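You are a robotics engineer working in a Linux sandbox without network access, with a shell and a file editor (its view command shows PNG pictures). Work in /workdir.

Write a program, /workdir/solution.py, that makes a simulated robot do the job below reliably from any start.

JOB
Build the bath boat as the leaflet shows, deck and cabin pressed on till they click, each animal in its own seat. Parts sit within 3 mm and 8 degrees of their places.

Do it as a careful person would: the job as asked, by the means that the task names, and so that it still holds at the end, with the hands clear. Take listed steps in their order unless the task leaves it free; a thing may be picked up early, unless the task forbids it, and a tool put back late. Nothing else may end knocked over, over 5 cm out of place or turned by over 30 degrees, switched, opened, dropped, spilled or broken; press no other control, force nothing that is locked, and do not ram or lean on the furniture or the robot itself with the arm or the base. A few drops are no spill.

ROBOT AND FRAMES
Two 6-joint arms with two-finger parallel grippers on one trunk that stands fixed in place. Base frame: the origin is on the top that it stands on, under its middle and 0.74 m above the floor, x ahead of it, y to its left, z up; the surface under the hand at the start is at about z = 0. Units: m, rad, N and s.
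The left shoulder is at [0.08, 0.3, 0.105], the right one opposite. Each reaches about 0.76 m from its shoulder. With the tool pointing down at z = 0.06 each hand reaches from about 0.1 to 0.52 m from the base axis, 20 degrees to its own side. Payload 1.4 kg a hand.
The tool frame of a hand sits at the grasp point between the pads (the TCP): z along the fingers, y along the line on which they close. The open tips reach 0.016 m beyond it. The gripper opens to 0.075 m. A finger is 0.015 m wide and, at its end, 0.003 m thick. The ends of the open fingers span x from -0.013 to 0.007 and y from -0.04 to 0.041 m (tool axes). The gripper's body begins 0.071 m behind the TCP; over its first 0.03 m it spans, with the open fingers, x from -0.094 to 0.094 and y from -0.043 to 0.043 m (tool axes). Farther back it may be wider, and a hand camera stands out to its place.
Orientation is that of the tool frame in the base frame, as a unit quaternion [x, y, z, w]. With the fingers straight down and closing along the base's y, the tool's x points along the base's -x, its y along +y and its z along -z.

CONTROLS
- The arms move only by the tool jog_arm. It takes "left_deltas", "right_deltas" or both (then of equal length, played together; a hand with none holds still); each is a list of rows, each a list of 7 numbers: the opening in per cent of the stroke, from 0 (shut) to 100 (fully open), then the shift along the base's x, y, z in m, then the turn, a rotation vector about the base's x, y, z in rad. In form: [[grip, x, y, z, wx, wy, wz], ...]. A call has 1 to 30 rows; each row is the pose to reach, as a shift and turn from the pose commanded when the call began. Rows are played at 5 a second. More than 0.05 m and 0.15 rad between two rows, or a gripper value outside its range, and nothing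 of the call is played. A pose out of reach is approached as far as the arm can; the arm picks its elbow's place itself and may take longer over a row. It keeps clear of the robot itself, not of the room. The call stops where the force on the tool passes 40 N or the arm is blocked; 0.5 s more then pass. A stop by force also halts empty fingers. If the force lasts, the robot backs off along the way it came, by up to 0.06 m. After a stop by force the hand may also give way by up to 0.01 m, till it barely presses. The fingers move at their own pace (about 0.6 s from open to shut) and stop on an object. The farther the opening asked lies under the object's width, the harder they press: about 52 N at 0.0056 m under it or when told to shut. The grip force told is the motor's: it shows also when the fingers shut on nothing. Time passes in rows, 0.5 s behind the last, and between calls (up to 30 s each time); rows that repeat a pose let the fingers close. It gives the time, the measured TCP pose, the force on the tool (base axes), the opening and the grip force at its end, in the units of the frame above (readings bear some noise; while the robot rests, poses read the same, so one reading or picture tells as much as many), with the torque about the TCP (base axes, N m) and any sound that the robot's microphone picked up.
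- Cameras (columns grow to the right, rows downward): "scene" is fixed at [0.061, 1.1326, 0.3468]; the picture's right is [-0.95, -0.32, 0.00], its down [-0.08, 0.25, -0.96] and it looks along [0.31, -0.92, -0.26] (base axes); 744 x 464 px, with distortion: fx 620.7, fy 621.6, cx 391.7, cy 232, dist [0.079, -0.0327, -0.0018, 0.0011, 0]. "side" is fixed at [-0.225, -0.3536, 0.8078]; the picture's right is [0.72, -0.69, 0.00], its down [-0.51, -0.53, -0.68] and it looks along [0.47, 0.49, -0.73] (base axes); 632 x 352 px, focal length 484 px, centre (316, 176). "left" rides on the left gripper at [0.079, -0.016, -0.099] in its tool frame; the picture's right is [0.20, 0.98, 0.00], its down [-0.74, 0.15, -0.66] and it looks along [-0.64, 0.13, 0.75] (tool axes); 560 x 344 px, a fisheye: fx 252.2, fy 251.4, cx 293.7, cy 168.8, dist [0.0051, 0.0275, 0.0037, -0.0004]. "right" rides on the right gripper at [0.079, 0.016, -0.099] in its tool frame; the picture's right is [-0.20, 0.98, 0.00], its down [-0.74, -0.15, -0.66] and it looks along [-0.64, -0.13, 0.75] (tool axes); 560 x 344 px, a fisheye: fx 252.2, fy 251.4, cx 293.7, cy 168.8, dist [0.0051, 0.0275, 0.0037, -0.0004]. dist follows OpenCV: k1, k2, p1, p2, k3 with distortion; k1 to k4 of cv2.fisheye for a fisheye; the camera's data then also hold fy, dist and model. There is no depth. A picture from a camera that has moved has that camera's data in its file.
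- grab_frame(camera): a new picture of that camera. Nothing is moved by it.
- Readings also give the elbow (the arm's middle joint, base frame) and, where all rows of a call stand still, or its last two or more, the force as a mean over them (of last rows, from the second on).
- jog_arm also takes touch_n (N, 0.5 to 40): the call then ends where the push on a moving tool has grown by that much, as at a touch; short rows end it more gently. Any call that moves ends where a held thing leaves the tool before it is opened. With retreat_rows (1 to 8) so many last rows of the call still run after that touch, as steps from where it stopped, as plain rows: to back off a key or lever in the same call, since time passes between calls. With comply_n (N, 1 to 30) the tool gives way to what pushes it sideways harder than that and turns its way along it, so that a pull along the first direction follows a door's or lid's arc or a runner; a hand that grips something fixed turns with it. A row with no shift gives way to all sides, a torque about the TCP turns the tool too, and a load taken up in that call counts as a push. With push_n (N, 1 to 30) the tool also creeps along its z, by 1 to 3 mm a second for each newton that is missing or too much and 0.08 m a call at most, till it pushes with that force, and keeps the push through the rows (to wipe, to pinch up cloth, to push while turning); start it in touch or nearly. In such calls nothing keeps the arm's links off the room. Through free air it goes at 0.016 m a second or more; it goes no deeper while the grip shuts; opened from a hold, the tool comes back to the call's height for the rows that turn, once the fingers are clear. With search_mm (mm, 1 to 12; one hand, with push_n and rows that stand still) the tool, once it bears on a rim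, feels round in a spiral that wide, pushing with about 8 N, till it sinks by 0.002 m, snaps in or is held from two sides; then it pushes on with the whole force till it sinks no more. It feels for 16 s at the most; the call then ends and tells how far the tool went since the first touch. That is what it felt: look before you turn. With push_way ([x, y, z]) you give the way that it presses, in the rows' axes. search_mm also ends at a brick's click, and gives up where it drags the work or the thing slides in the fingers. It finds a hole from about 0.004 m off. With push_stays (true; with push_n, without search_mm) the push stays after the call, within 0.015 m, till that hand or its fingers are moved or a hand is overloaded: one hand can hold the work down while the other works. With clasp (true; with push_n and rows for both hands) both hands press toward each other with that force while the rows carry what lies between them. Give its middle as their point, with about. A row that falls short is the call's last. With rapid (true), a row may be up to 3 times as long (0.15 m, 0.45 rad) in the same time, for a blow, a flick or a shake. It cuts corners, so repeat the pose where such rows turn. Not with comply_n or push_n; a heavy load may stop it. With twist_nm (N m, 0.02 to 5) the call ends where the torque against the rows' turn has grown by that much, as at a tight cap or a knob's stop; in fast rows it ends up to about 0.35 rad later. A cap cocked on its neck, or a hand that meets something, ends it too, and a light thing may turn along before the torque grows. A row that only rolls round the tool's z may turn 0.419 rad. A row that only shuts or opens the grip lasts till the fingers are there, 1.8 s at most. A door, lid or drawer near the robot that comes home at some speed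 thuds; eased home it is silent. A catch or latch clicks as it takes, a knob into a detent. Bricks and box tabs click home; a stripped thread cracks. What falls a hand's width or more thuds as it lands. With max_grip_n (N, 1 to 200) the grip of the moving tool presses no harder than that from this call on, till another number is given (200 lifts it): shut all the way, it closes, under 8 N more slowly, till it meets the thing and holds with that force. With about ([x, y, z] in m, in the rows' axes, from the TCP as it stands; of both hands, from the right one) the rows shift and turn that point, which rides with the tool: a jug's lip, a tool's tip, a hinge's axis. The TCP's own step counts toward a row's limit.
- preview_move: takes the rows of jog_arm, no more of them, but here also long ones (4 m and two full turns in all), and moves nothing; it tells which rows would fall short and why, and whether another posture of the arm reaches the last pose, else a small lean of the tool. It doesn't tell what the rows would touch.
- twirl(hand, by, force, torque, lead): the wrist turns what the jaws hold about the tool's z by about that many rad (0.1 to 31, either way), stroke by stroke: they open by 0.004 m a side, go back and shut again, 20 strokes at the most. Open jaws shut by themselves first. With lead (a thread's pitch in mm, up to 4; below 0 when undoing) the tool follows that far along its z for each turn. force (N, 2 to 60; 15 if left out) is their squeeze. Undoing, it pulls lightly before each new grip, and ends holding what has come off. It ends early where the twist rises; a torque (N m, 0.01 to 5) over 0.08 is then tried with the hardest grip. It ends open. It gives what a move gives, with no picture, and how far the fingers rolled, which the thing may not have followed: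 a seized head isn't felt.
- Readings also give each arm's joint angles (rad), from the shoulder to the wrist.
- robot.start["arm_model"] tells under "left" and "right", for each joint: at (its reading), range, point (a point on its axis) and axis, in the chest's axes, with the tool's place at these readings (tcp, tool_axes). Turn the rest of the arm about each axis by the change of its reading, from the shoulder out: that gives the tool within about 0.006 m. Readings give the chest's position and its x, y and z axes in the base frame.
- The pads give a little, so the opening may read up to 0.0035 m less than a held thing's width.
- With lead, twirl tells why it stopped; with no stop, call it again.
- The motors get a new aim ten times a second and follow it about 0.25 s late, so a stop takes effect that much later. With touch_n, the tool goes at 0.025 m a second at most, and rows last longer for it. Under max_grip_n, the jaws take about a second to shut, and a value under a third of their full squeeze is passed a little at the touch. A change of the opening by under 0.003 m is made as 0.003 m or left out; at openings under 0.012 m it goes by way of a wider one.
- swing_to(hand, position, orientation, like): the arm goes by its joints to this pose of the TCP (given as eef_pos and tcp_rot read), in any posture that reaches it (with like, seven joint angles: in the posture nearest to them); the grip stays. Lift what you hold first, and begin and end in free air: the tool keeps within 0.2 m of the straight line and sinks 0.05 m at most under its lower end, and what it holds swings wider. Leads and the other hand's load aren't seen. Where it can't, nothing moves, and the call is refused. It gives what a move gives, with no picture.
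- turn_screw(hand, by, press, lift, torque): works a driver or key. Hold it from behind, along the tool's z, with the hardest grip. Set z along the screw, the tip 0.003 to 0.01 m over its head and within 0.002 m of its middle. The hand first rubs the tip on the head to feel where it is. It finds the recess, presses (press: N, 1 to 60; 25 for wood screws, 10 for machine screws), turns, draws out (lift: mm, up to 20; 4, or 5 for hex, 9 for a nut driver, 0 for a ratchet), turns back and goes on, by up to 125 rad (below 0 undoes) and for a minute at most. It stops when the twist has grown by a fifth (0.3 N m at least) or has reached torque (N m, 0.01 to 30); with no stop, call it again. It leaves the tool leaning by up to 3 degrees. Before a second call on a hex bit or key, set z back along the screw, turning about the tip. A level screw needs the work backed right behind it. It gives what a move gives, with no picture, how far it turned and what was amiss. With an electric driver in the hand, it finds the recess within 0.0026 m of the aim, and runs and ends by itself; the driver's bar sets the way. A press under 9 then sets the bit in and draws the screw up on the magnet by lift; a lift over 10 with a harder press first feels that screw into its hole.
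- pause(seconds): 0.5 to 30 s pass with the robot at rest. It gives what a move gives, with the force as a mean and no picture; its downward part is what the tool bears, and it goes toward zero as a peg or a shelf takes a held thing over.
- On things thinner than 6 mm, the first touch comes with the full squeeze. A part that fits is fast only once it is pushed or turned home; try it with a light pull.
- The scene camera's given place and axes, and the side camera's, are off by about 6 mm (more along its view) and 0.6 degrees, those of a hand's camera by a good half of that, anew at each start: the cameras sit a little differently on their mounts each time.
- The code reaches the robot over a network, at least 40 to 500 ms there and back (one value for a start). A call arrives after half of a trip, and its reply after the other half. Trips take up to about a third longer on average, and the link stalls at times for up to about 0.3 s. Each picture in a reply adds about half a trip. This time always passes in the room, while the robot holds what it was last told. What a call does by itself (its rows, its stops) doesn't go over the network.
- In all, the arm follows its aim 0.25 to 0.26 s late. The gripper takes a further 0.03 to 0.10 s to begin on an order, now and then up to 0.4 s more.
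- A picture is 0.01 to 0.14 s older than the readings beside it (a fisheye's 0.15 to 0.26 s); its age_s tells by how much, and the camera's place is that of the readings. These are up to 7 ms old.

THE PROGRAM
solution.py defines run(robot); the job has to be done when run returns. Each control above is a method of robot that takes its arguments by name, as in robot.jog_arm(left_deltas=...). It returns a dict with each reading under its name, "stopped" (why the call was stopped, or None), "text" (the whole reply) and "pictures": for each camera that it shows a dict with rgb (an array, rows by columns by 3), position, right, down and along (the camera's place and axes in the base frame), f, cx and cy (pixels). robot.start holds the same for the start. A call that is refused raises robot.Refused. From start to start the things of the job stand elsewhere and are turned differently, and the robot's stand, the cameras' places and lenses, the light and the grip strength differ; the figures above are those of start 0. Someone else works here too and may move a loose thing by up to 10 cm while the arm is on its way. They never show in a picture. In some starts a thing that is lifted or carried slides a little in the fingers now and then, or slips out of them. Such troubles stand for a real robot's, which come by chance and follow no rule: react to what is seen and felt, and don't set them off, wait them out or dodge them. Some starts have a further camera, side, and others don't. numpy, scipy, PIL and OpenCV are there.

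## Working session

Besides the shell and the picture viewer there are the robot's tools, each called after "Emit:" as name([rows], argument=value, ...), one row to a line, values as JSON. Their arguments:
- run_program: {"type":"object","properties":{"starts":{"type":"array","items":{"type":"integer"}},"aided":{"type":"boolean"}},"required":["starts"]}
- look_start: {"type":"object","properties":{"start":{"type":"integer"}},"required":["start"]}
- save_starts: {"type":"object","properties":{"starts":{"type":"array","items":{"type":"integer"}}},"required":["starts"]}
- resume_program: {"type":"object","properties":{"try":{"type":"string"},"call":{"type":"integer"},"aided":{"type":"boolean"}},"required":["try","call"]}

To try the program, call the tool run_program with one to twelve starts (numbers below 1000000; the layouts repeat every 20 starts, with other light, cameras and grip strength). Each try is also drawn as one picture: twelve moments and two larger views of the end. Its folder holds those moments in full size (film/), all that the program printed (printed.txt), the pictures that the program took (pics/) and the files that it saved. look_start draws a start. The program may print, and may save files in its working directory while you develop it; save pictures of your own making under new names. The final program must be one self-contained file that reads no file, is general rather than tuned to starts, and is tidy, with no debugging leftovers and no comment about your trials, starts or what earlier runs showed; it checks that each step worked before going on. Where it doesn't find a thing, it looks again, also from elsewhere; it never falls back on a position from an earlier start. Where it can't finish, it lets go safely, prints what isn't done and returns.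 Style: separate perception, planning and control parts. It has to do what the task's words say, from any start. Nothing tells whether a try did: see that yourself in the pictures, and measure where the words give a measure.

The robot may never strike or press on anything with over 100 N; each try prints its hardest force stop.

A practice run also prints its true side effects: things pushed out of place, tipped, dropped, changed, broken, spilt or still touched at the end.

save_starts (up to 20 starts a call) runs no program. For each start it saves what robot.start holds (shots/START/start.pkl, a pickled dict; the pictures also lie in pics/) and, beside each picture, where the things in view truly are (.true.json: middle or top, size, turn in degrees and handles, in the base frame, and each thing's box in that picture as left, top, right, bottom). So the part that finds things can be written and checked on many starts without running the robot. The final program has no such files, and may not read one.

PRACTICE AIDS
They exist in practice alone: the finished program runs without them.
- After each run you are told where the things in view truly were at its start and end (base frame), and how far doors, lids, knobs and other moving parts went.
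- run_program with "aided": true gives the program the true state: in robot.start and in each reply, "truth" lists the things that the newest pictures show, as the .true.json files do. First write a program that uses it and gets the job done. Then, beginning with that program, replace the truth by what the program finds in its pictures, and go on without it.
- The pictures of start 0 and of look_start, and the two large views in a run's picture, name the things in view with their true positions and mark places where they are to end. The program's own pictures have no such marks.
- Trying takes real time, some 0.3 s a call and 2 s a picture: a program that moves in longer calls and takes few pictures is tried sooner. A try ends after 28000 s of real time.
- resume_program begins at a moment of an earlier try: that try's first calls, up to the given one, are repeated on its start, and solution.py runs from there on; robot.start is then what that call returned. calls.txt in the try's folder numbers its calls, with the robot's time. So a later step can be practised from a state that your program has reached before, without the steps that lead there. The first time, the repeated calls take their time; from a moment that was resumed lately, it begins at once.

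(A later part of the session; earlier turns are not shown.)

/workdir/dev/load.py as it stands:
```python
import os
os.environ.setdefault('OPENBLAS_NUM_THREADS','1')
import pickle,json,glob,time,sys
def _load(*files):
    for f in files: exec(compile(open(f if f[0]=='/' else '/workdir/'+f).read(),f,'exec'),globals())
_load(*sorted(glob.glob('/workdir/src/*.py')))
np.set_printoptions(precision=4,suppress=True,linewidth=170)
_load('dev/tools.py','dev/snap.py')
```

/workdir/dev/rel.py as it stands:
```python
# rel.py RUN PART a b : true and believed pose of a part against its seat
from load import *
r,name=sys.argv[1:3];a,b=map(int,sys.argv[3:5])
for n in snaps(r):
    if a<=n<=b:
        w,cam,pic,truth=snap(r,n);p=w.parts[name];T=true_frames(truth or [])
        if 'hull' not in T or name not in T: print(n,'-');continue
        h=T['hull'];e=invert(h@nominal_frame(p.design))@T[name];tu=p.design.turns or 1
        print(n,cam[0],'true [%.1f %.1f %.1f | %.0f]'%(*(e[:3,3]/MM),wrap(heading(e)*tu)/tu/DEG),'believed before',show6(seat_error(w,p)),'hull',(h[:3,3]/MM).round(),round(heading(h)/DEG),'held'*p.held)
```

```bash
cd /workdir; grep -n "forget_turns\|turn_votes\|turn_views" src/*.py | cut -c1-150; grep -v -e overrun -e rivals runs/035_start204/notes.txt | awk '/== fox/{p=1} p{print; n++} n>36{exit}' | cut -c1-190; cd dev; python3 rel.py 035_start204 fox 490 530
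```

```text
src/36_world.py:75:        self.forget_turns()
src/36_world.py:77:    def forget_turns(self):
src/36_world.py:78:        self.turn_votes = np.zeros(12 // (self.design.turns or 12))
src/36_world.py:79:        self.turn_views = np.zeros((1, 3))  # whence its turns were compared, scaled by sharpness
src/36_world.py:83:        self.local, self.turn_views = self.local @ turn, self.turn_views @ turn[:3, :3]
src/36_world.py:384:                or np.max(thing.turn_views @ eye) > 0.85 * fit.scale ** 2):
src/36_world.py:388:        turns = pose(rot_z(np.arange(len(thing.turn_votes)) * 30 * DEG))
src/36_world.py:392:        thing.turn_votes += (scores - scores.max()) / (fit.size + 500)
src/36_world.py:393:        thing.turn_views = np.r_[thing.turn_views, [eye]]
src/36_world.py:394:        best = np.argmax(thing.turn_votes + 0.005 * np.eye(len(turns))[0])
src/36_world.py:397:        note("turn", thing.name, best, thing.turn_votes.round(3))
src/36_world.py:399:        thing.turn_votes = np.roll(thing.turn_votes, -best)
src/36_world.py:479:        thing.forget_turns()
    == fox fox l w24 tilt20 r0.47 c2.3
    #494 l t1148 0.3s fits:fox5,lea2
    #496 l t1152 0.1s fits:fox5
    pick error [1.6 1.8 34.1 | 0.7 0.2 0.5]
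    #498 l t1157 0.3s fits:fox5,lea3
    pick error [0.6 1.5 0.1 | 0.3 0.4 0.3]
    width 0.0218 0.024100000000000003
    shift fox 23.1 0.18 0.37 [5.0 -3.3 3.2 | -3.9 -7.8 -16.5]
    #501 l t1161 0.2s fits:lea3 DENIED fox
    in hand [0.9 -1.6 0.2 | -0.1 -0.1 -0.2]
    shift fox 32.8 0.2 0.34 [0.7 5.1 3.3 | 4.7 1.0 -5.2]
    #505 l t1173 1.0s fits:dec5,mas6,gir4,fun4,roo4,fun5,lio6,lif5,fox3,lea5
    shift fox 15.4 0.34 0.44 [-1.0 0.2 -1.2 | -4.5 9.8 -4.6]
    #507 l t1178 0.3s fits:dec5,mas7,gir4,roo4,fun5,fun5,lio6,lif5,fox4,lea4
    #509 l t1183 0.6s fits:roo5,mas7,dec4,fun6,fun4,lif4,fox2,lea3 DENIED giraffe
    hover [-2.6 1.0 2.3 | -0.1 0.3 -0.3] [0.4 0.4 0.5 | 0.8 0.8 1.7]
    #511 l t1188 0.4s fits:roo5,mas7,dec4,gir4,fun5,fun4,lio6,lif4,lea3 DENIED fox
    hover [-0.1 0.3 3.5 | 0.2 -0.2 -0.0] [0.4 0.4 0.5 | 0.8 0.8 1.7]
    #514 l t1195 0.5s fits:roo5,dec4,mas7,gir3,fun5,fun4,lio3,lif4,lea3 DENIED fox
    enter [-0.2 -0.7 -2.8 | -0.3 0.0 -0.1] 2.08
    home [-0.3 -1.8 2.0 | -0.6 0.1 -0.1] 3.52 
    #520 l t1206 0.5s fits:dec4,gir4,mas7,fun5,roo4,fox4,lio6,fun6,lif5,lea5
    seated True [1.3 -0.8 1.5 | -0.5 -4.2 -4.5]
    #523 l t1213 0.4s fits:dec4,gir4,roo4,hoo5,lio6,cab5,fun6,mas7,fun6,lif6,lea5 DENIED fox
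    seated False [1.3 -0.8 1.4 | -0.5 -4.2 -4.6]
    #525 l t1218 0.4s fits:dec6,lio4,gir4,roo4,fox3,lif6,cab6,fun6,hoo6,lea6
    seated True [1.5 0.3 0.6 | 2.3 -2.8 -25.1]
    #527 l t1223 0.3s fits:dec4,hul6,gir3,cab5,lio5,roo4,fun6,fox4,mas7,lif5,fun5
    seated True [0.9 0.3 -0.3 | 3.8 -1.8 -28.3]
At the fox: the fox doesn't sit right.
    mishap 
    == fox fox l w24 tilt8 r0.33 c3.0
    #532 l t1234 0.3s fits:dec4,roo4,gir4,mas6,hoo7,fun4,fun4,lio5,lif5,fox5,lea7
    #534 l t1238 0.4s fits:dec5,roo4,gir4,mas6,fun5,hoo7,fun4,lio6,lif5,fox5,lea6
    pick error [1.8 0.5 36.6 | 0.9 0.5 0.4]
    #536 l t1243 0.6s fits:dec4,roo4,gir3,mas6,fun5,fun5,hoo7,lio6,lif5,fox5,lea4
    pick error [0.1 0.2 1.1 | 0.6 0.2 0.4]
491 l true [-298.0 120.9 -44.8 | -112] believed before [-299.9 119.9 -44.8 | 0.0 0.1 -113.2] hull [338. 150.   0.] 93 
494 l true [-298.0 120.9 -44.8 | -112] believed before [-299.8 119.7 -44.7 | 0.1 0.2 -113.2] hull [338. 150.   0.] 93 
496 l true [-298.0 120.9 -44.8 | -112] believed before [-299.5 119.6 -44.6 | 0.1 0.2 -112.8] hull [338. 150.   0.] 93 
498 l true [-298.0 120.9 -44.8 | -112] believed before [-299.3 119.7 -44.6 | 0.1 0.2 -112.7] hull [338. 150.   0.] 93 
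501 l true [-305.2 116.7 -24.8 | -149] believed before [-301.2 116.5 -26.8 | -0.4 0.1 -112.4] hull [338. 150.   0.] 93 held
505 l true [1.1 -7.5 30.2 | -37] believed before [-1.4 -7.1 28.1 | -1.3 -0.2 -0.2] hull [338. 150.   0.] 93 held
507 l true [0.3 -2.6 14.2 | -35] believed before [1.8 -1.2 15.1 | -0.3 -0.7 -0.1] hull [338. 150.   0.] 93 held
509 l true [-4.6 2.4 9.2 | -31] believed before [-2.7 0.0 8.7 | -0.3 0.4 -0.3] hull [338. 150.   0.] 93 held
511 l true [-2.7 1.3 10.2 | -31] believed before [0.7 -0.3 10.0 | 0.1 -0.2 0.1] hull [338. 150.   0.] 93 held
514 l true [-2.7 0.3 4.2 | -31] believed before [0.2 -1.5 3.8 | -0.4 0.1 0.0] hull [338. 150.   0.] 93 held
520 l true [-1.7 0.2 0.2 | -30] believed before [-0.1 -2.0 1.2 | -0.7 0.0 0.0] hull [338. 150.   0.] 93 
523 l true [-1.7 0.2 0.2 | -30] believed before [1.3 -0.8 1.5 | -0.5 -4.2 -4.5] hull [338. 150.   0.] 93 
525 l true [-1.7 0.2 0.2 | -30] believed before [1.3 -0.8 1.4 | -0.5 -4.2 -4.6] hull [338. 150.   0.] 93 
527 l true [-1.7 0.2 0.2 | -30] believed before [1.5 0.3 0.6 | 2.3 -2.8 -25.1] hull [338. 150.   0.] 93 
```

```bash
cd /workdir; cat src/46_scout.py; sed -n 86,115p src/22_shapes.py
```

```text
# ======================================================================================
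# Planning: where to look and where to wait
# ======================================================================================

SAFE_HEIGHT = 0.1  # a hand above this clears every loose part, known or not


def random_postures(count, low, high):
    """Joints with the bearing, shoulder, elbow, outward lean, side lean and roll within bounds."""
    joints = RANDOM.uniform(low, high, (count, 6))
    joints[:, 3] = np.pi - joints[:, 1] - joints[:, 2] - joints[:, 3]
    joints[:, 4] += np.pi / 2
    return joints[np.isfinite(strain(joints))]


def in_the_clear(world, room, joints):
    """Whether postures are fit to stay in: high enough, over the table and away from all things."""
    over_table = world.table.inside(room.arm.links_at(joints)[:, 6, :3, 3]) > 0
    return (room.heights(joints) > SAFE_HEIGHT) & over_table & (room.clearance(joints) > 0.02)


def waiting_postures(world, arm, other_links):
    """Folded postures that suit the other arm's next posture, those that leave most room first."""
    room = Room.as_it_is(world, arm)
    joints = np.r_[random_postures(400, (-2.0, -0.6, 1.7, 0, -0.1, -0.3), (2.0, -0.2, 2.3, 0.5, 0.1, 0.3)),
                   random_postures(200, (-2.3, -0.2, 1.0, 0, -0.1, -0.3), (0.5, 0.5, 2.0, 0.5, 0.1, 0.3))]
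    joints = joints[in_the_clear(world, room, joints)]
    room.avoid(other_links)
    places = arm.links_at(joints)[:, 3:, :3, 3]
    inward = np.max(-arm.sign * places[..., 1], 1) + 0.15 * np.max(places[..., 0], 1)
    way, gaps = norm((joints - arm.joints) * JOINT_PACE), room.clearance(joints).clip(max=0.02)
    return joints[np.argsort(inward + 0.1 * way - 100 * gaps)]


class Scout:
    """Keeps track of the ground that is still to be looked over, and chooses viewpoints."""

    def __init__(self, world):
        self.world = world
        x, y = np.meshgrid(np.arange(-0.24, 0.85, 0.03), np.arange(-1.05, 1.06, 0.03))
        spots = np.c_[x.ravel(), y.ravel(), np.full(x.size, 0.015)]
        self.spots = spots[in_work_zone(spots)]
        self.need = np.ones(len(self.spots))
        self.eyes = []  # whence the pictures were taken

    def renew(self, around=None):
        """Make all ground worth another look, most of all around a point."""
        self.need = np.ones(len(self.spots))
        if around is not None:
            self.need += 12 * np.exp(-norm((self.spots - around)[:, :2]) / 0.08)

    def take_in(self, look):
        self.eyes.append(look.view.pose[:3, 3])
        sharpness = self._sharpness(look.view, carry(invert(look.view.pose), self.spots))
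        if self.world.missing:
            shown = Backdrop(look.view, self.world.bodies()).shows(self.spots)
            self.need *= 1 - 0.75 * sharpness * np.where(shown, 1, 0.3)

    @staticmethod
    def _sharpness(view, points):
        """How well points in a camera's frame would show, from 0 to 1."""
        scale = view.focal[0] / np.maximum(norm(points), 0.01) * MM
        return view.shows(view.project(points), 25) * (points[..., 2] > 0) * np.clip(2 * scale - 0.7, 0, 1)

    def next_views(self):
        """Views of the ground that most needs it, and of the unsure sightings of missing parts."""
        world = self.world
        likely = (world.table.inside(self.spots) > -0.06) & (world.before_wall(self.spots) > 0)
        wanted = [world.whole_mesh(part) for part in world.missing]
        guesses = [guess.frame[:3, 3] for guess in world.guesses if guess.mesh in wanted]
        return self.views_of(np.concatenate([self.spots[likely], np.reshape(guesses, (-1, 3))]),
                             np.r_[self.need[likely], np.full(len(guesses), 25)])

    def views_of(self, points, weights, arms=None):
        """Arms with postures from which weighted points show well, each with its worth, best first."""
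        views = []
        for arm in arms or [arm for arm in self.world.arms.values() if arm.held is None]:
            camera = self.world.cameras[arm.side]
            joints = random_postures(1500, (-2.4, -0.5, 0.7, -0.2, -0.5, -1.8), (2.4, 0.9, 2.2, 0.8, 0.5, 1.8))
            tools = arm.links_at(joints)[:, 6]
            level = np.abs(tools[:, 2, 3] - SAFE_HEIGHT - 0.08) < 0.06
            joints, eyes = joints[level], tools[level] @ camera.local
            seen, novelty = carry(invert(eyes), points), norm(eyes[:, None, :3, 3] - self.eyes[-4:]).min(1)
            fingers = Backdrop(camera.view, [(gripper_mesh(STROKE), camera.view.pose @ invert(camera.local))])
            worth = (self._sharpness(camera.view, seen) * fingers.locate(seen)[2]) @ weights
            worth *= np.minimum(novelty / 0.1, 1) / (1 + 0.6 * norm((joints - arm.joints) * JOINT_PACE))
            best = np.argsort(-worth)[:60]
            best = best[in_the_clear(self.world, Room.as_it_is(self.world, arm), joints[best])]
            views += [(worth[k], arm, joints[k]) for k in best]
        return sorted(views, key=lambda view: -view[0])
def lion_mesh():
    return Mesh(animal(OCHRE, [(7.75, 26.5)], 35.7, (10.5, 4.9, 39.6))
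                + [ball((10, 0, 32.7), (3.5, 5, 3.8), WHITE, 10), ball((13.2, 0, 34.8), 1.7, BLACK, 6),
                   placed(torus(12.5, 5, BROWN, 16, 8), rot_y(np.pi / 2), (-2, 0, 35.7))])


def fox_mesh():
    return Mesh(animal(ORANGE, [(7.75, 26.5)], 35.7, (10.5, 4.9, 39.6))
                + [rod((8, 0, 33.3), (17.9, 0, 32.9), (6.9, 1.2), WHITE, 10),
                   ball((18.4, 0, 32.9), 1.6, BLACK, 6), ball((10, 0, 13.2), (2.2, 5.5, 4), WHITE, 10)]
                + [rod((0, s * 6.9, 44.8), (0, s * 8.9, 54.6), (3, 0.3), ORANGE) for s in BOTH])


def giraffe_mesh():
    solids = animal(LEMON, [(7.35, 27), (5.5, 50.6)], 57.6, (10.5, 4.9, 61.5))
    solids.append(ball((10, 0, 53.6), (7.2, 6.9, 5.5), WHITE, 10))
    for s in BOTH:
        solids += [ball((-0.9, s * 13.1, 63.7), (1.5, 3.5, 2), LEMON, 8),
                   rod((0, s * 3.5, 62), (0, s * 4.4, 72), (1.3, 1.8), BROWN, 6)]
    return Mesh(solids)


def leaflet_mesh():
    """The leaflet faces -x; it leans back on a stand."""
    board = [(-96.5, 0), (-93, 0), (59.5, 263), (56, 265)]
    return Mesh([upended(prism(board, -210, 210, PRINT))], spacing=6,
                vague=[upended(prism([(-90, 0), (96.5, 0), (96.5, 3), (-90, 3)], -210, 210, WHITE)),
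                       upended(prism([(-90, 0), (50, 0), (0, 155)], -150, 150, WHITE))])
```

```bash
cd /workdir; ls; wc -l src/*; ls dev | head -150 | tr '\n' ' '
```

```text
dev
final_034.py
pics
runs
shots
solution.py
src
src_023
src_026
src_034
start0
    25 src/00_header.py
   121 src/10_maths.py
   274 src/20_mesh.py
   115 src/22_shapes.py
   110 src/24_robot.py
    45 src/26_job.py
    29 src/28_palette.py
   200 src/30_view.py
   160 src/32_belief.py
   197 src/34_fit.py
   242 src/35_detect.py
   487 src/36_world.py
   180 src/40_room.py
   112 src/42_grasps.py
   311 src/44_hops.py
    90 src/46_scout.py
   184 src/50_driver.py
   281 src/52_skills.py
   195 src/60_job.py
  3358 total
a.out armdata.pkl armfit.py armfit2.py b.out ba.py ba_init.py build.py chk.py collect.py common.py crops.py debug.py det0.pkl det10.pkl e1.py e130.py e131.py e132.py e133.py e134.py e135.py e2.py e3.py e4.py e5.py e6.py e7.py ed.py fake.py finger.pkl fitfinger.py fr.py icmd.py inject.py judge.py kin0.py lag.pkl lay.py lea0.pkl lea1.pkl lint.py load.py log.py noside.py paint.pkl pal0.py par.pkl rel.py replay.py see.py shapes.py snap.py t1.py t10.py t100.py t11.py t11b.out t12.py t13.py t14.py t15.py t15b.out t16.py t17.py t2.py t20.py t21.py t22.py t22a.out t22b.out t23.py t24.py t25.py t26.py t27.py t28.py t29.py t3.py t30.py t31.py t32.py t33.py t34.py t35.py t36.py t37.py t38.py t39.py t4.py t40.py t41.py t42.py t43.py t44.py t45.py t46.py t47.py t48.py t49.py t5.py t50.py t51.py t52.py t6.py t60.py t61.py t62.py t63.py t64.py t65.py t66.py t67.py t7.py t70.py t71.py t72.py t73.py t74.py t8.out t8.py t80.py t81.py t82.py t83.py t84.py t85.py t86.py t87.py t88.py t89.py t9.py t90.py t91.py t92.py t93.py t94.py t95.py t96.py t97.py t98.py t99.py tools.py tshort.py txt.py v views.pkl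 views2.pkl x1.py x_prev.py 
```

```bash
cd /workdir; cat src/60_job.py
```

```text
# ======================================================================================
# The job
# ======================================================================================


class Builder:
    """Goes through the leaflet's steps, and takes up again whatever goes wrong."""

    PATIENCE = 12  # how many setbacks one step may have

    def __init__(self, robot):
        self.worker = Worker(robot)
        self.world, self.driver = self.worker.world, self.worker.driver
        self.hull = self.world.parts["hull"]
        self.done, self.cleared = set(), set()
        self.setbacks = dict.fromkeys(self.world.parts.values(), 0)
        self.hop, self.streak = None, 0  # the hop under way, and the setbacks since one went well

    @property
    def undone(self):
        return [part for part in self.world.parts.values() if part not in self.done]

    def build(self):
        while self.undone and self.setbacks[part := self.undone[0]] < self.PATIENCE:
            with self._working_on(part):
                self._advance(part)
                self.streak = 0
            with self._working_on(part):
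                self._inspect()

    def clear_hands(self):
        for arm in self.world.arms.values():
            self._wind_up(arm)

    @contextlib.contextmanager
    def _working_on(self, part):
        """Recover from what goes wrong meanwhile, and count it against a step."""
        self.hop = None
        try:
            yield
        except MISHAPS as mishap:
            print(f"At the {part.name}: {mishap}.")
            note("mishap", "" if isinstance(mishap, Setback) else __import__("traceback").format_exc())
            self._recover()
            self._count_setback(part, getattr(mishap, "gravity", 1))

    def _count_setback(self, part, gravity):
        """With half the patience spent, a part may not lie as believed: it is sought afresh."""
        if part.loose and self.setbacks[part] < self.PATIENCE / 2 <= self.setbacks[part] + gravity:
            self._seek_anew(part)
        self.setbacks[part] += gravity
        self.streak += max(gravity, 1)

    def _seek_anew(self, part):
        part.lose()
        self.worker.scout.renew(part.frame[:3, 3])

    def _advance(self, part):
        """Make one hop that serves a step."""
        self.worker.survey(self.world.parts.values())
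        self._find([self.hull] + [part] * (not part.seated))
        if part.seated:
            return self._verify(part)
        self.hop = hop = next(filter(None, self._options(part)), None)
        note("==", part.name, hop and hop.part.name, hop and hop_text(self.world, hop.part, hop))
        if hop is None and part is self.hull and not part.held:
            return self.done.add(part)
        if hop is None:
            self.worker.examine([part])
            raise Setback("no grasp is in reach", 3)
        if not hop.part.held:
            self.worker.pick(hop)
        if hop.site is None:
            Seating(self.worker, hop).carry_out()
            return self._verify(part, self.worker.look(hop.arm))
        self.worker.put_down(hop)
        self.setbacks[part] += 0.5
        if part is self.hull:
            self.done.add(part)
        elif hop.part is not part:
            self.cleared.add(hop.part)

    def _options(self, part):
        """Plan hops for a step, the best first: with its own part, or with one that is, or will be, in the way."""
        world, others = self.world, [other for other in self.undone if other is not part]
        held = [other for other in others if other.held]
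        if part is self.hull:
            yield plan_berth(world, part)
        elif held:
            yield plan_clearing(world, held[0])
        elif part.held:
            plans = (plan_hop, plan_clearing) if self.streak < 3 else (plan_clearing, plan_hop)
            yield from (plan(world, part) for plan in plans)
        else:
            movable = [other for other in others if other.loose and other not in self.cleared]
            yield from (plan_clearing(world, other) for other in others
                        if other.perched or other in movable and boxed_in(world, other))
            yield plan_hop(world, part)
            yield from (plan_clearing(world, other) for other in hindrances(world, part) if other in movable)
            if not world.parts["deck"].seated:
                yield plan_berth(world, self.hull)

    def _find(self, parts):
        for _ in range(2):
            self.worker.survey(parts)
            lost = [part for part in parts if not part.found]
            if not lost:
                return
            for part in lost:
                part.stray = 2.0
            self.worker.scout.renew()
        raise Setback(f"the {lost[0].name} isn't to be seen", 6)

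    def _verify(self, part, look=None):
        """See that a part that has been let go sits as it should; a figure, from two sides."""
        figure = part.design.figure
        for attempt in range(4):
            seen = look is not None and part in look.fits
            note("seated", seen, show6(seat_error(self.world, part)))
            if seen and sits_well(self.world, part) and attempt >= figure:
                axes = lever(seat_of(self.world, part)[:3, :3].T, np.zeros(3))[:5]
                part.constrain(part.parent, axes, -seat_error(self.world, part)[:5], [0.7 * MM] * 3 + [0.7 * DEG] * 2)
                return self.done.add(part)
            if attempt < 3:
                part.loosen(spread(0.5, (1, 1, 4)) if seen and attempt < figure else spread(1.5, 3))
                look = self.worker.examine([part])
        self._undo(part, seen)
        raise Setback(f"the {part.name} doesn't sit right", 0)

    def _inspect(self):
        """Look again at parts that pictures have spoken against, and at all of them in the end."""
        suspects = [part for part in self.world.parts.values() if part in self.done and part.seated
                    and part.parent is not self.hull and not part.design.clicks
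                    and (part.denials > 1 or not self.undone)]
        for part in suspects:
            part.loosen(spread(1, 2))
            part.denials = min(part.denials, 1)
        for _ in range(3 * bool(suspects)):
            self.worker.examine(suspects)
        for part in suspects:
            note("inspect", part.name, part.denials, show6(seat_error(self.world, part)))
            if part in self.done and (part.denials > 2 or not sits_well(self.world, part, 1.2)):
                print(f"The {part.name} has left its seat.")
                self._undo(part, seen=part.denials <= 2)

    def _undo(self, part, seen):
        """Take a part, and all on it, for loose again."""
        for other in self.world.parts.values():
            if other.parent is part:
                self._undo(other, seen)
        self.done.discard(part)
        self.setbacks[part] += 2
        part.hand_to(None, 0)
        if not seen:
            self._seek_anew(part)

    def _recover(self):
        """Bring the hands into the open, with what they still hold."""
        if self.hop is not None:
            hop, grasps = self.hop, grasps_of(self.hop.part.design)
            gaps = np.minimum(*(grasps.gaps_from(grasps.tools[k]) for k in (hop.pick, hop.place)))
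            hop.part.dislike[hop.arm.side] += 0.1 + 0.4 * np.exp(-gaps / 0.4)
        for arm in self.world.arms.values():
            with contextlib.suppress(*MISHAPS):
                self.driver.relax(arm)
            if arm.held and arm.width < arm.grip - 3 * MM:
                self._seek_anew(arm.held)
                arm.held = None
            with contextlib.suppress(*MISHAPS):
                self.worker.withdraw(arm)
        if self.hull.touched:
            self.hull.lay(2, 2)

    def _wind_up(self, arm):
        """Put down what a hand still holds, at worst where it came from, and take the hand away."""
        for attempt in range(3):
            try:
                if part := arm.held:
                    hop = plan_clearing(self.world, part) if attempt < 2 else None
                    self.worker.put_down(hop or Hop(part, arm, 0, 0, part.taken_from, 0))
                return self.worker.park(arm, self.world.other(arm).links)
            except MISHAPS:
                self._recover()


def run(robot):
    builder = Builder(robot)
    try:
        builder.build()
    finally:
        builder.clear_hands()
    if builder.undone:
        print("Not done: " + ", ".join(part.name for part in builder.undone))
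    else:
        print("The boat is built.")
```

```bash
cd /workdir; sed -n 1,330p src/52_skills.py
```

```text
# ======================================================================================
# Control: looking, picking and placing
# ======================================================================================


class Worker:
    """The skills of the two hands, each checked by their cameras."""

    def __init__(self, robot):
        self.world = World(robot.start)
        self.driver, self.scout = Driver(robot, self.world), Scout(self.world)
        for name, picture in sorted(robot.start["pictures"].items(), key=lambda item: item[0] in SIDES):
            self.scout.take_in(self.world.observe(name, picture))

    def look(self, arm):
        look = self.driver.look(arm.side)
        self.scout.take_in(look)
        return look

    def sight(self, arm, thing, surely=False):
        """Look, and tell whether some of a thing is seen. That it is gone is a setback."""
        seen = any(other.root is thing.root for other in self.look(arm).fits)
        if not thing.root.found or surely and not seen:
            self.scout.renew(thing.frame[:3, 3])
            raise Setback(f"the {thing.name} isn't seen where it was")
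        return seen

    def visit(self, views):
        """Take a picture from the best of the views that can be got to."""
        for _, arm, joints in views[:6]:
            if self.driver.travel(arm, joints, SAFE_HEIGHT):
                if arm.width < STROKE / 2:
                    self.driver.set_fingers(arm, STROKE)
                return self.look(arm)
        return None

    def survey(self, wanted, most=30):
        """Look over the table until the wanted parts are found or nothing is left to see."""
        for _ in range(most):
            if all(part.found for part in wanted):
                return
            views = self.scout.next_views()
            if not views or views[0][0] < 4 or self.visit(views) is None:
                return

    def examine(self, parts):
        """Take a picture of some parts from a new side."""
        points = np.array([carry(part.frame, part.mesh.middle) for part in parts])
        return self.visit(self.scout.views_of(points, np.ones(len(points))))

    def park(self, arm, other_links):
        """Fold an arm where it leaves room for the other one."""
        self._go_to_any(arm, waiting_postures(self.world, arm, other_links)[:40:5], SAFE_HEIGHT)

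    def _go_to_any(self, arm, postures, floor):
        for joints in postures:
            if self.driver.travel(arm, joints, floor):
                return

    def make_way(self, arm, other_links):
        room = Room(self.world, arm, arm.width, without=self.world.things)
        room.avoid(other_links)
        if np.min(arm.sign * arm.links[3:, 1, 3]) < 0.2 or room.clearance(arm.joints[None])[0] < 0.02:
            self.park(arm, other_links)

    def reach(self, arm, tool, floor):
        goal = arm.joints_for(tool)
        if np.isnan(goal).any():
            raise Setback("a pose is out of reach")
        self.make_way(self.world.other(arm), arm.links_at(goal))
        if not self.driver.travel(arm, goal, floor):
            raise Setback(f"the {arm.side} arm finds no way", 0.5)

    def withdraw(self, arm):
        """Get some room: lift a load straight up, or draw empty fingers back."""
        way = UP if arm.held else -arm.frame[:3, 2]
        distance = Room.as_it_is(self.world, arm).way_out(arm.frame, way, LIFT)
        if distance > 0:
            self.driver.glide(arm, shift(*way * distance) @ arm.frame)
        if arm.held is None:
            self._get_clear(arm)

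    def _get_clear(self, arm):
        """Where a straight line ends at the arm's reach, go on until the fingers are free to move."""
        postures = np.r_[[arm.joints], detours(arm.joints, arm.joints, 200)]
        gaps = np.min([Room(self.world, arm, width).clearance(postures) for width in (0, arm.width, STROKE)], 0)
        if gaps[0] < AMPLE:
            ways = norm((postures - arm.joints) * JOINT_PACE) - 10 * gaps.clip(max=LIFT)
            self._go_to_any(arm, postures[np.argsort(ways)[:3]], 0)

    def open_hand(self, arm, width):
        """Set the empty fingers, and make sure that nothing gets between them."""
        self.driver.set_fingers(arm, width)
        if arm.width > width + 4 * MM:
            self.driver.set_fingers(arm, STROKE)
            raise Setback("something is between the fingers")

    def pick(self, hop):
        part, arm, driver, grasps = hop.part, hop.arm, self.driver, grasps_of(hop.part.design)
        depth, width, planned = grasps.depths[hop.pick], grasps.widths[hop.pick], part.frame

        def tool(back=0.0):
            return backed(part.frame @ grasps.tools[hop.pick], back)

        self.open_hand(arm, width + PICK_SLACK)
        self.reach(arm, tool(depth + 2 * STANDOFF), TALLEST_PART + 0.01)
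        self.sight(arm, part)
        for back in (depth + STANDOFF, 0, 0, 0):
            moved = difference(part.frame, planned)
            if norm(moved[:3]) > 0.02 or norm(moved[3:]) > 0.35:
                raise Setback(f"the {part.name} lies otherwise than planned for")
            driver.approach(arm, tool(max(back, depth) + STANDOFF), tool(back), max(depth + 3 * MM - back, 0))
            self.sight(arm, part, surely=back > 0)
            error = np.abs(difference(tool(), arm.frame).reshape(2, 3) @ arm.frame[:3, :3])
            note("pick error", show6(error.ravel()))
            if np.all(error < [(2 * MM, 2.5 * MM, 1.7 * MM), (3 * DEG,) * 3]):
                break
        if norm(error[0]) > 4 * MM:
            raise Setback(f"the fingers don't get to the {part.name}")
        driver.set_fingers(arm, 0)
        note("width", arm.width, width)
        if not -4.5 * MM < arm.width - width < 2 * MM:
            part.loosen(part.play(5, 10))
            driver.set_fingers(arm, width + PICK_SLACK)
            raise Setback(f"the fingers missed the {part.name}")
        self.world.table.known = np.r_[self.world.table.known, part.footprint]
        self._take_hold(arm, part, grasps.pinch_of(hop.pick), grasps.tools[hop.pick])
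        self.withdraw(arm)
        self.look(arm)
        note("in hand", show6(difference(invert(part.local), grasps.tools[hop.pick])))

    @staticmethod
    def _take_hold(arm, part, pinch, grasp):
        """Let a part ride on a hand whose pads have centred it and squared its faces."""
        point, closing = carry(part.frame, np.array(pinch.at) * MM), arm.frame[:3, 1]
        about_point = lever(arm.frame[:3, :3], part.frame[:3, 3] - point)
        part.loosen(about_point @ spread((0.4, 3, 0.3), (1.5, 0.7, 3)) @ about_point.T)
        part.taken_from = part.frame
        part.hand_to(arm, 0)
        part.touched, arm.held, arm.grip = False, part, arm.width
        skew = np.cross(part.frame[:3, :3] @ grasp[:3, 1], closing)
        axes = [unit(np.cross(part.frame[:3, 2], closing))] + [part.frame[:3, 2]] * (pinch.ways != ANY_WAY)
        part.constrain(arm, np.array([np.r_[closing, np.cross(point - part.frame[:3, 3], closing)]]
                                     + [np.r_[0, 0, 0, axis] for axis in axes]),
                       np.r_[closing @ (arm.frame[:3, 3] - point), np.array(axes) @ skew],
                       [0.3 * MM] + [1.2 * DEG] * len(axes))

    def let_go(self, arm, parent):
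        """Open as widely as there is room, and draw back."""
        part, arm.held = arm.held, None
        part.hand_to(parent, spread((0.6, 0.6, 1.2), 1.5))
        for slack in (PICK_SLACK, 0.008, RELEASE_SLACK):
            width = np.clip(arm.grip + slack + 1 * MM, 0.013, STROKE)
            if Room(self.world, arm, width, without=[part]).clearance(arm.joints[None])[0] > 2.5 * MM:
                break
        self.driver.set_fingers(arm, width)
        self.withdraw(arm)

    def put_down(self, hop):
        part, arm, driver, grasps = hop.part, hop.arm, self.driver, grasps_of(hop.part.design)
        site = hop.site @ grasps.tools[hop.place] @ invert(grasps.tools[hop.pick])

        def tool(height):
            return raised(site, height) @ invert(part.local)

        self.reach(arm, tool(2 * LIFT), 0)
        self.look(arm)
        driver.approach(arm, tool(2 * LIFT), tool(LIFT))
        driver.approach(arm, tool(LIFT), tool(0), learn=False)
        for height in np.array([-2.5, -5, -7.5, -10]) * MM:
            driver.carry_on(arm, tool(height + 2.5 * MM), tool(height))
            note("put", show6(difference(part.frame, site)), driver.push_on(arm))
            if part.frame[2, 3] - site[2, 3] > height + 1.5 * MM:
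                break
        else:
            raise Setback(f"nothing bears the {part.name}")
        driver.relax(arm)
        self.let_go(arm, None)
        if part.upright:
            part.lay(1, 2)
        else:
            part.loosen(spread(2, 4))
        self.sight(arm, part)


class Seating:
    """Gets a held part into its seat: lines it up by sight, and tries again where it meets a rim."""

    TRIES = 10

    def __init__(self, worker, hop):
        part = hop.part
        self.worker, self.world, self.driver = worker, worker.world, worker.driver
        self.part, self.arm, self.entry = part, hop.arm, part.design.entry * MM
        self.base = self.world.parts[part.design.base]
        self.boat, tools = self.base.root, grasps_of(part.design).tools
        self.turn = tools[hop.place] @ invert(tools[hop.pick])
        self.aside = np.zeros(2)  # a deliberate offset, to feel for the way in
        room = Room(self.world, self.arm, self.arm.width, (part.mesh, part.local), self.world.arms.values())
        self.clear = self.entry + np.clip(room.way_out(self.tool(self.entry), UP, 6 * MM), 6 * MM, None)

    def tool(self, height):
        """The tool pose at which the part is that high over its seat."""
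        return seat_of(self.world, self.part) @ shift(*self.aside, height) @ self.turn @ invert(self.part.local)

    def offset(self):
        return difference(invert(seat_of(self.world, self.part)) @ self.part.frame, shift(*self.aside) @ self.turn)

    def carry_out(self):
        worker, arm, planned = self.worker, self.arm, self.boat.frame
        self._find_boat()
        if norm(difference(self.boat.frame, planned) * [1, 1, 1, 0.1, 0.1, 0.1]) > 0.02:
            raise Setback("the boat has moved")
        self.driver.approach(arm, self.tool(self.clear + LIFT), self.tool(self.clear))
        for attempt in range(self.TRIES):
            self.aside = max(attempt - 2, 0) ** 0.5 * 0.6 * MM * rot_z(2.4 * attempt)[:2, 0]
            self._line_up()
            if self._enter() and self._go_home():
                return self._leave()
            worker.withdraw(arm)
            self.boat.lay(0.5, 0.5)
            if attempt % 4 == 1:
                worker.examine([self.part])
        raise Setback(f"the {self.part.name} doesn't go in", 3)

    def _find_boat(self):
        """Come over the seat with the boat seen anew, from the side if the load hides it."""
        over = self.tool(self.clear + LIFT)
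        self.worker.reach(self.arm, over, 0)
        if self.worker.sight(self.arm, self.boat):
            return
        for side in BOTH:
            joints = self.arm.joints_for(shift(*self.boat.frame[:3, :3] @ (0, 0.05 * side, 0.02)) @ over)
            if self.driver.travel(self.arm, joints, 0) and self.worker.sight(self.arm, self.boat):
                return self.worker.reach(self.arm, self.tool(self.clear + LIFT), 0)
        self.worker.sight(self.arm, self.boat, surely=True)

    def _approach(self, height, learn):
        self.driver.approach(self.arm, self.tool(self.clear + LIFT), self.tool(height), self.clear - height, learn)

    def _line_up(self):
        self.worker.sight(self.arm, self.boat)
        for _ in range(4):
            self._approach(self.entry + 3 * MM, learn=True)
            self.worker.sight(self.arm, self.boat)
            note("hover", show6(self.offset() - np.eye(6)[2] * self.entry), show6(np.sqrt(np.diag(self.world.belief.doubt(self.part.jacobian_against(self.base))))))
            if norm(self.offset()[:2]) < 0.9 * MM and norm(self.offset()[3:]) < 1.2 * DEG:
                return

    def _enter(self):
        """Lower the part a little way in, and tell whether it went."""
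        self.boat.touched, self.driver.heard = True, ""
        self._approach(self.entry - 1 * MM, learn=False)
        self.driver.carry_on(self.arm, self.tool(self.entry - 1 * MM), self.tool(self.entry - 5 * MM))
        self.worker.sight(self.arm, self.boat)
        note("enter", show6(self.offset() - np.eye(6)[2] * self.entry), self.driver.push_on(self.arm))
        sunk = self.entry - self.offset()[2]
        return sunk > (1.3 if self.entry < 6 * MM else 2.2) * MM and norm(self.offset()[:2]) < 4 * MM

    def _go_home(self):
        """Lower the part to its seat; press one that has a catch until it is heard to click."""
        self.driver.carry_on(self.arm, self.tool(self.entry - 5 * MM), self.tool(-2 * MM))
        note("home", show6(self.offset()), self.driver.push_on(self.arm), self.driver.heard)
        if not self.part.design.clicks:
            return True
        for force in (8, 13, 18, 23, 28, 32):
            self.driver.press(self.arm, carry(self.arm.frame, (0, 0, FINGER_TIP - 2 * MM)), force)
            note("press", force, show6(self.offset()), self.driver.reply[self.arm.side + "_mean force"], self.driver.reply[self.arm.side + "_wrist_torque"], self.driver.heard)
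            if any(sound in self.driver.heard for sound in ("snap", "click")):
                return True
        self.driver.relax(self.arm)
        return False

    def _leave(self):
        self.driver.relax(self.arm)
        dragged = norm(self.offset()[:2]) / MM
        self.boat.lay(dragged / 2, dragged / 2)
        if self.part.design.turns != ROUND:
            self.part.rename_turn(invert(self.turn))
        self.worker.let_go(self.arm, self.base)
        self.boat.lay(0.7, 0.5)
```

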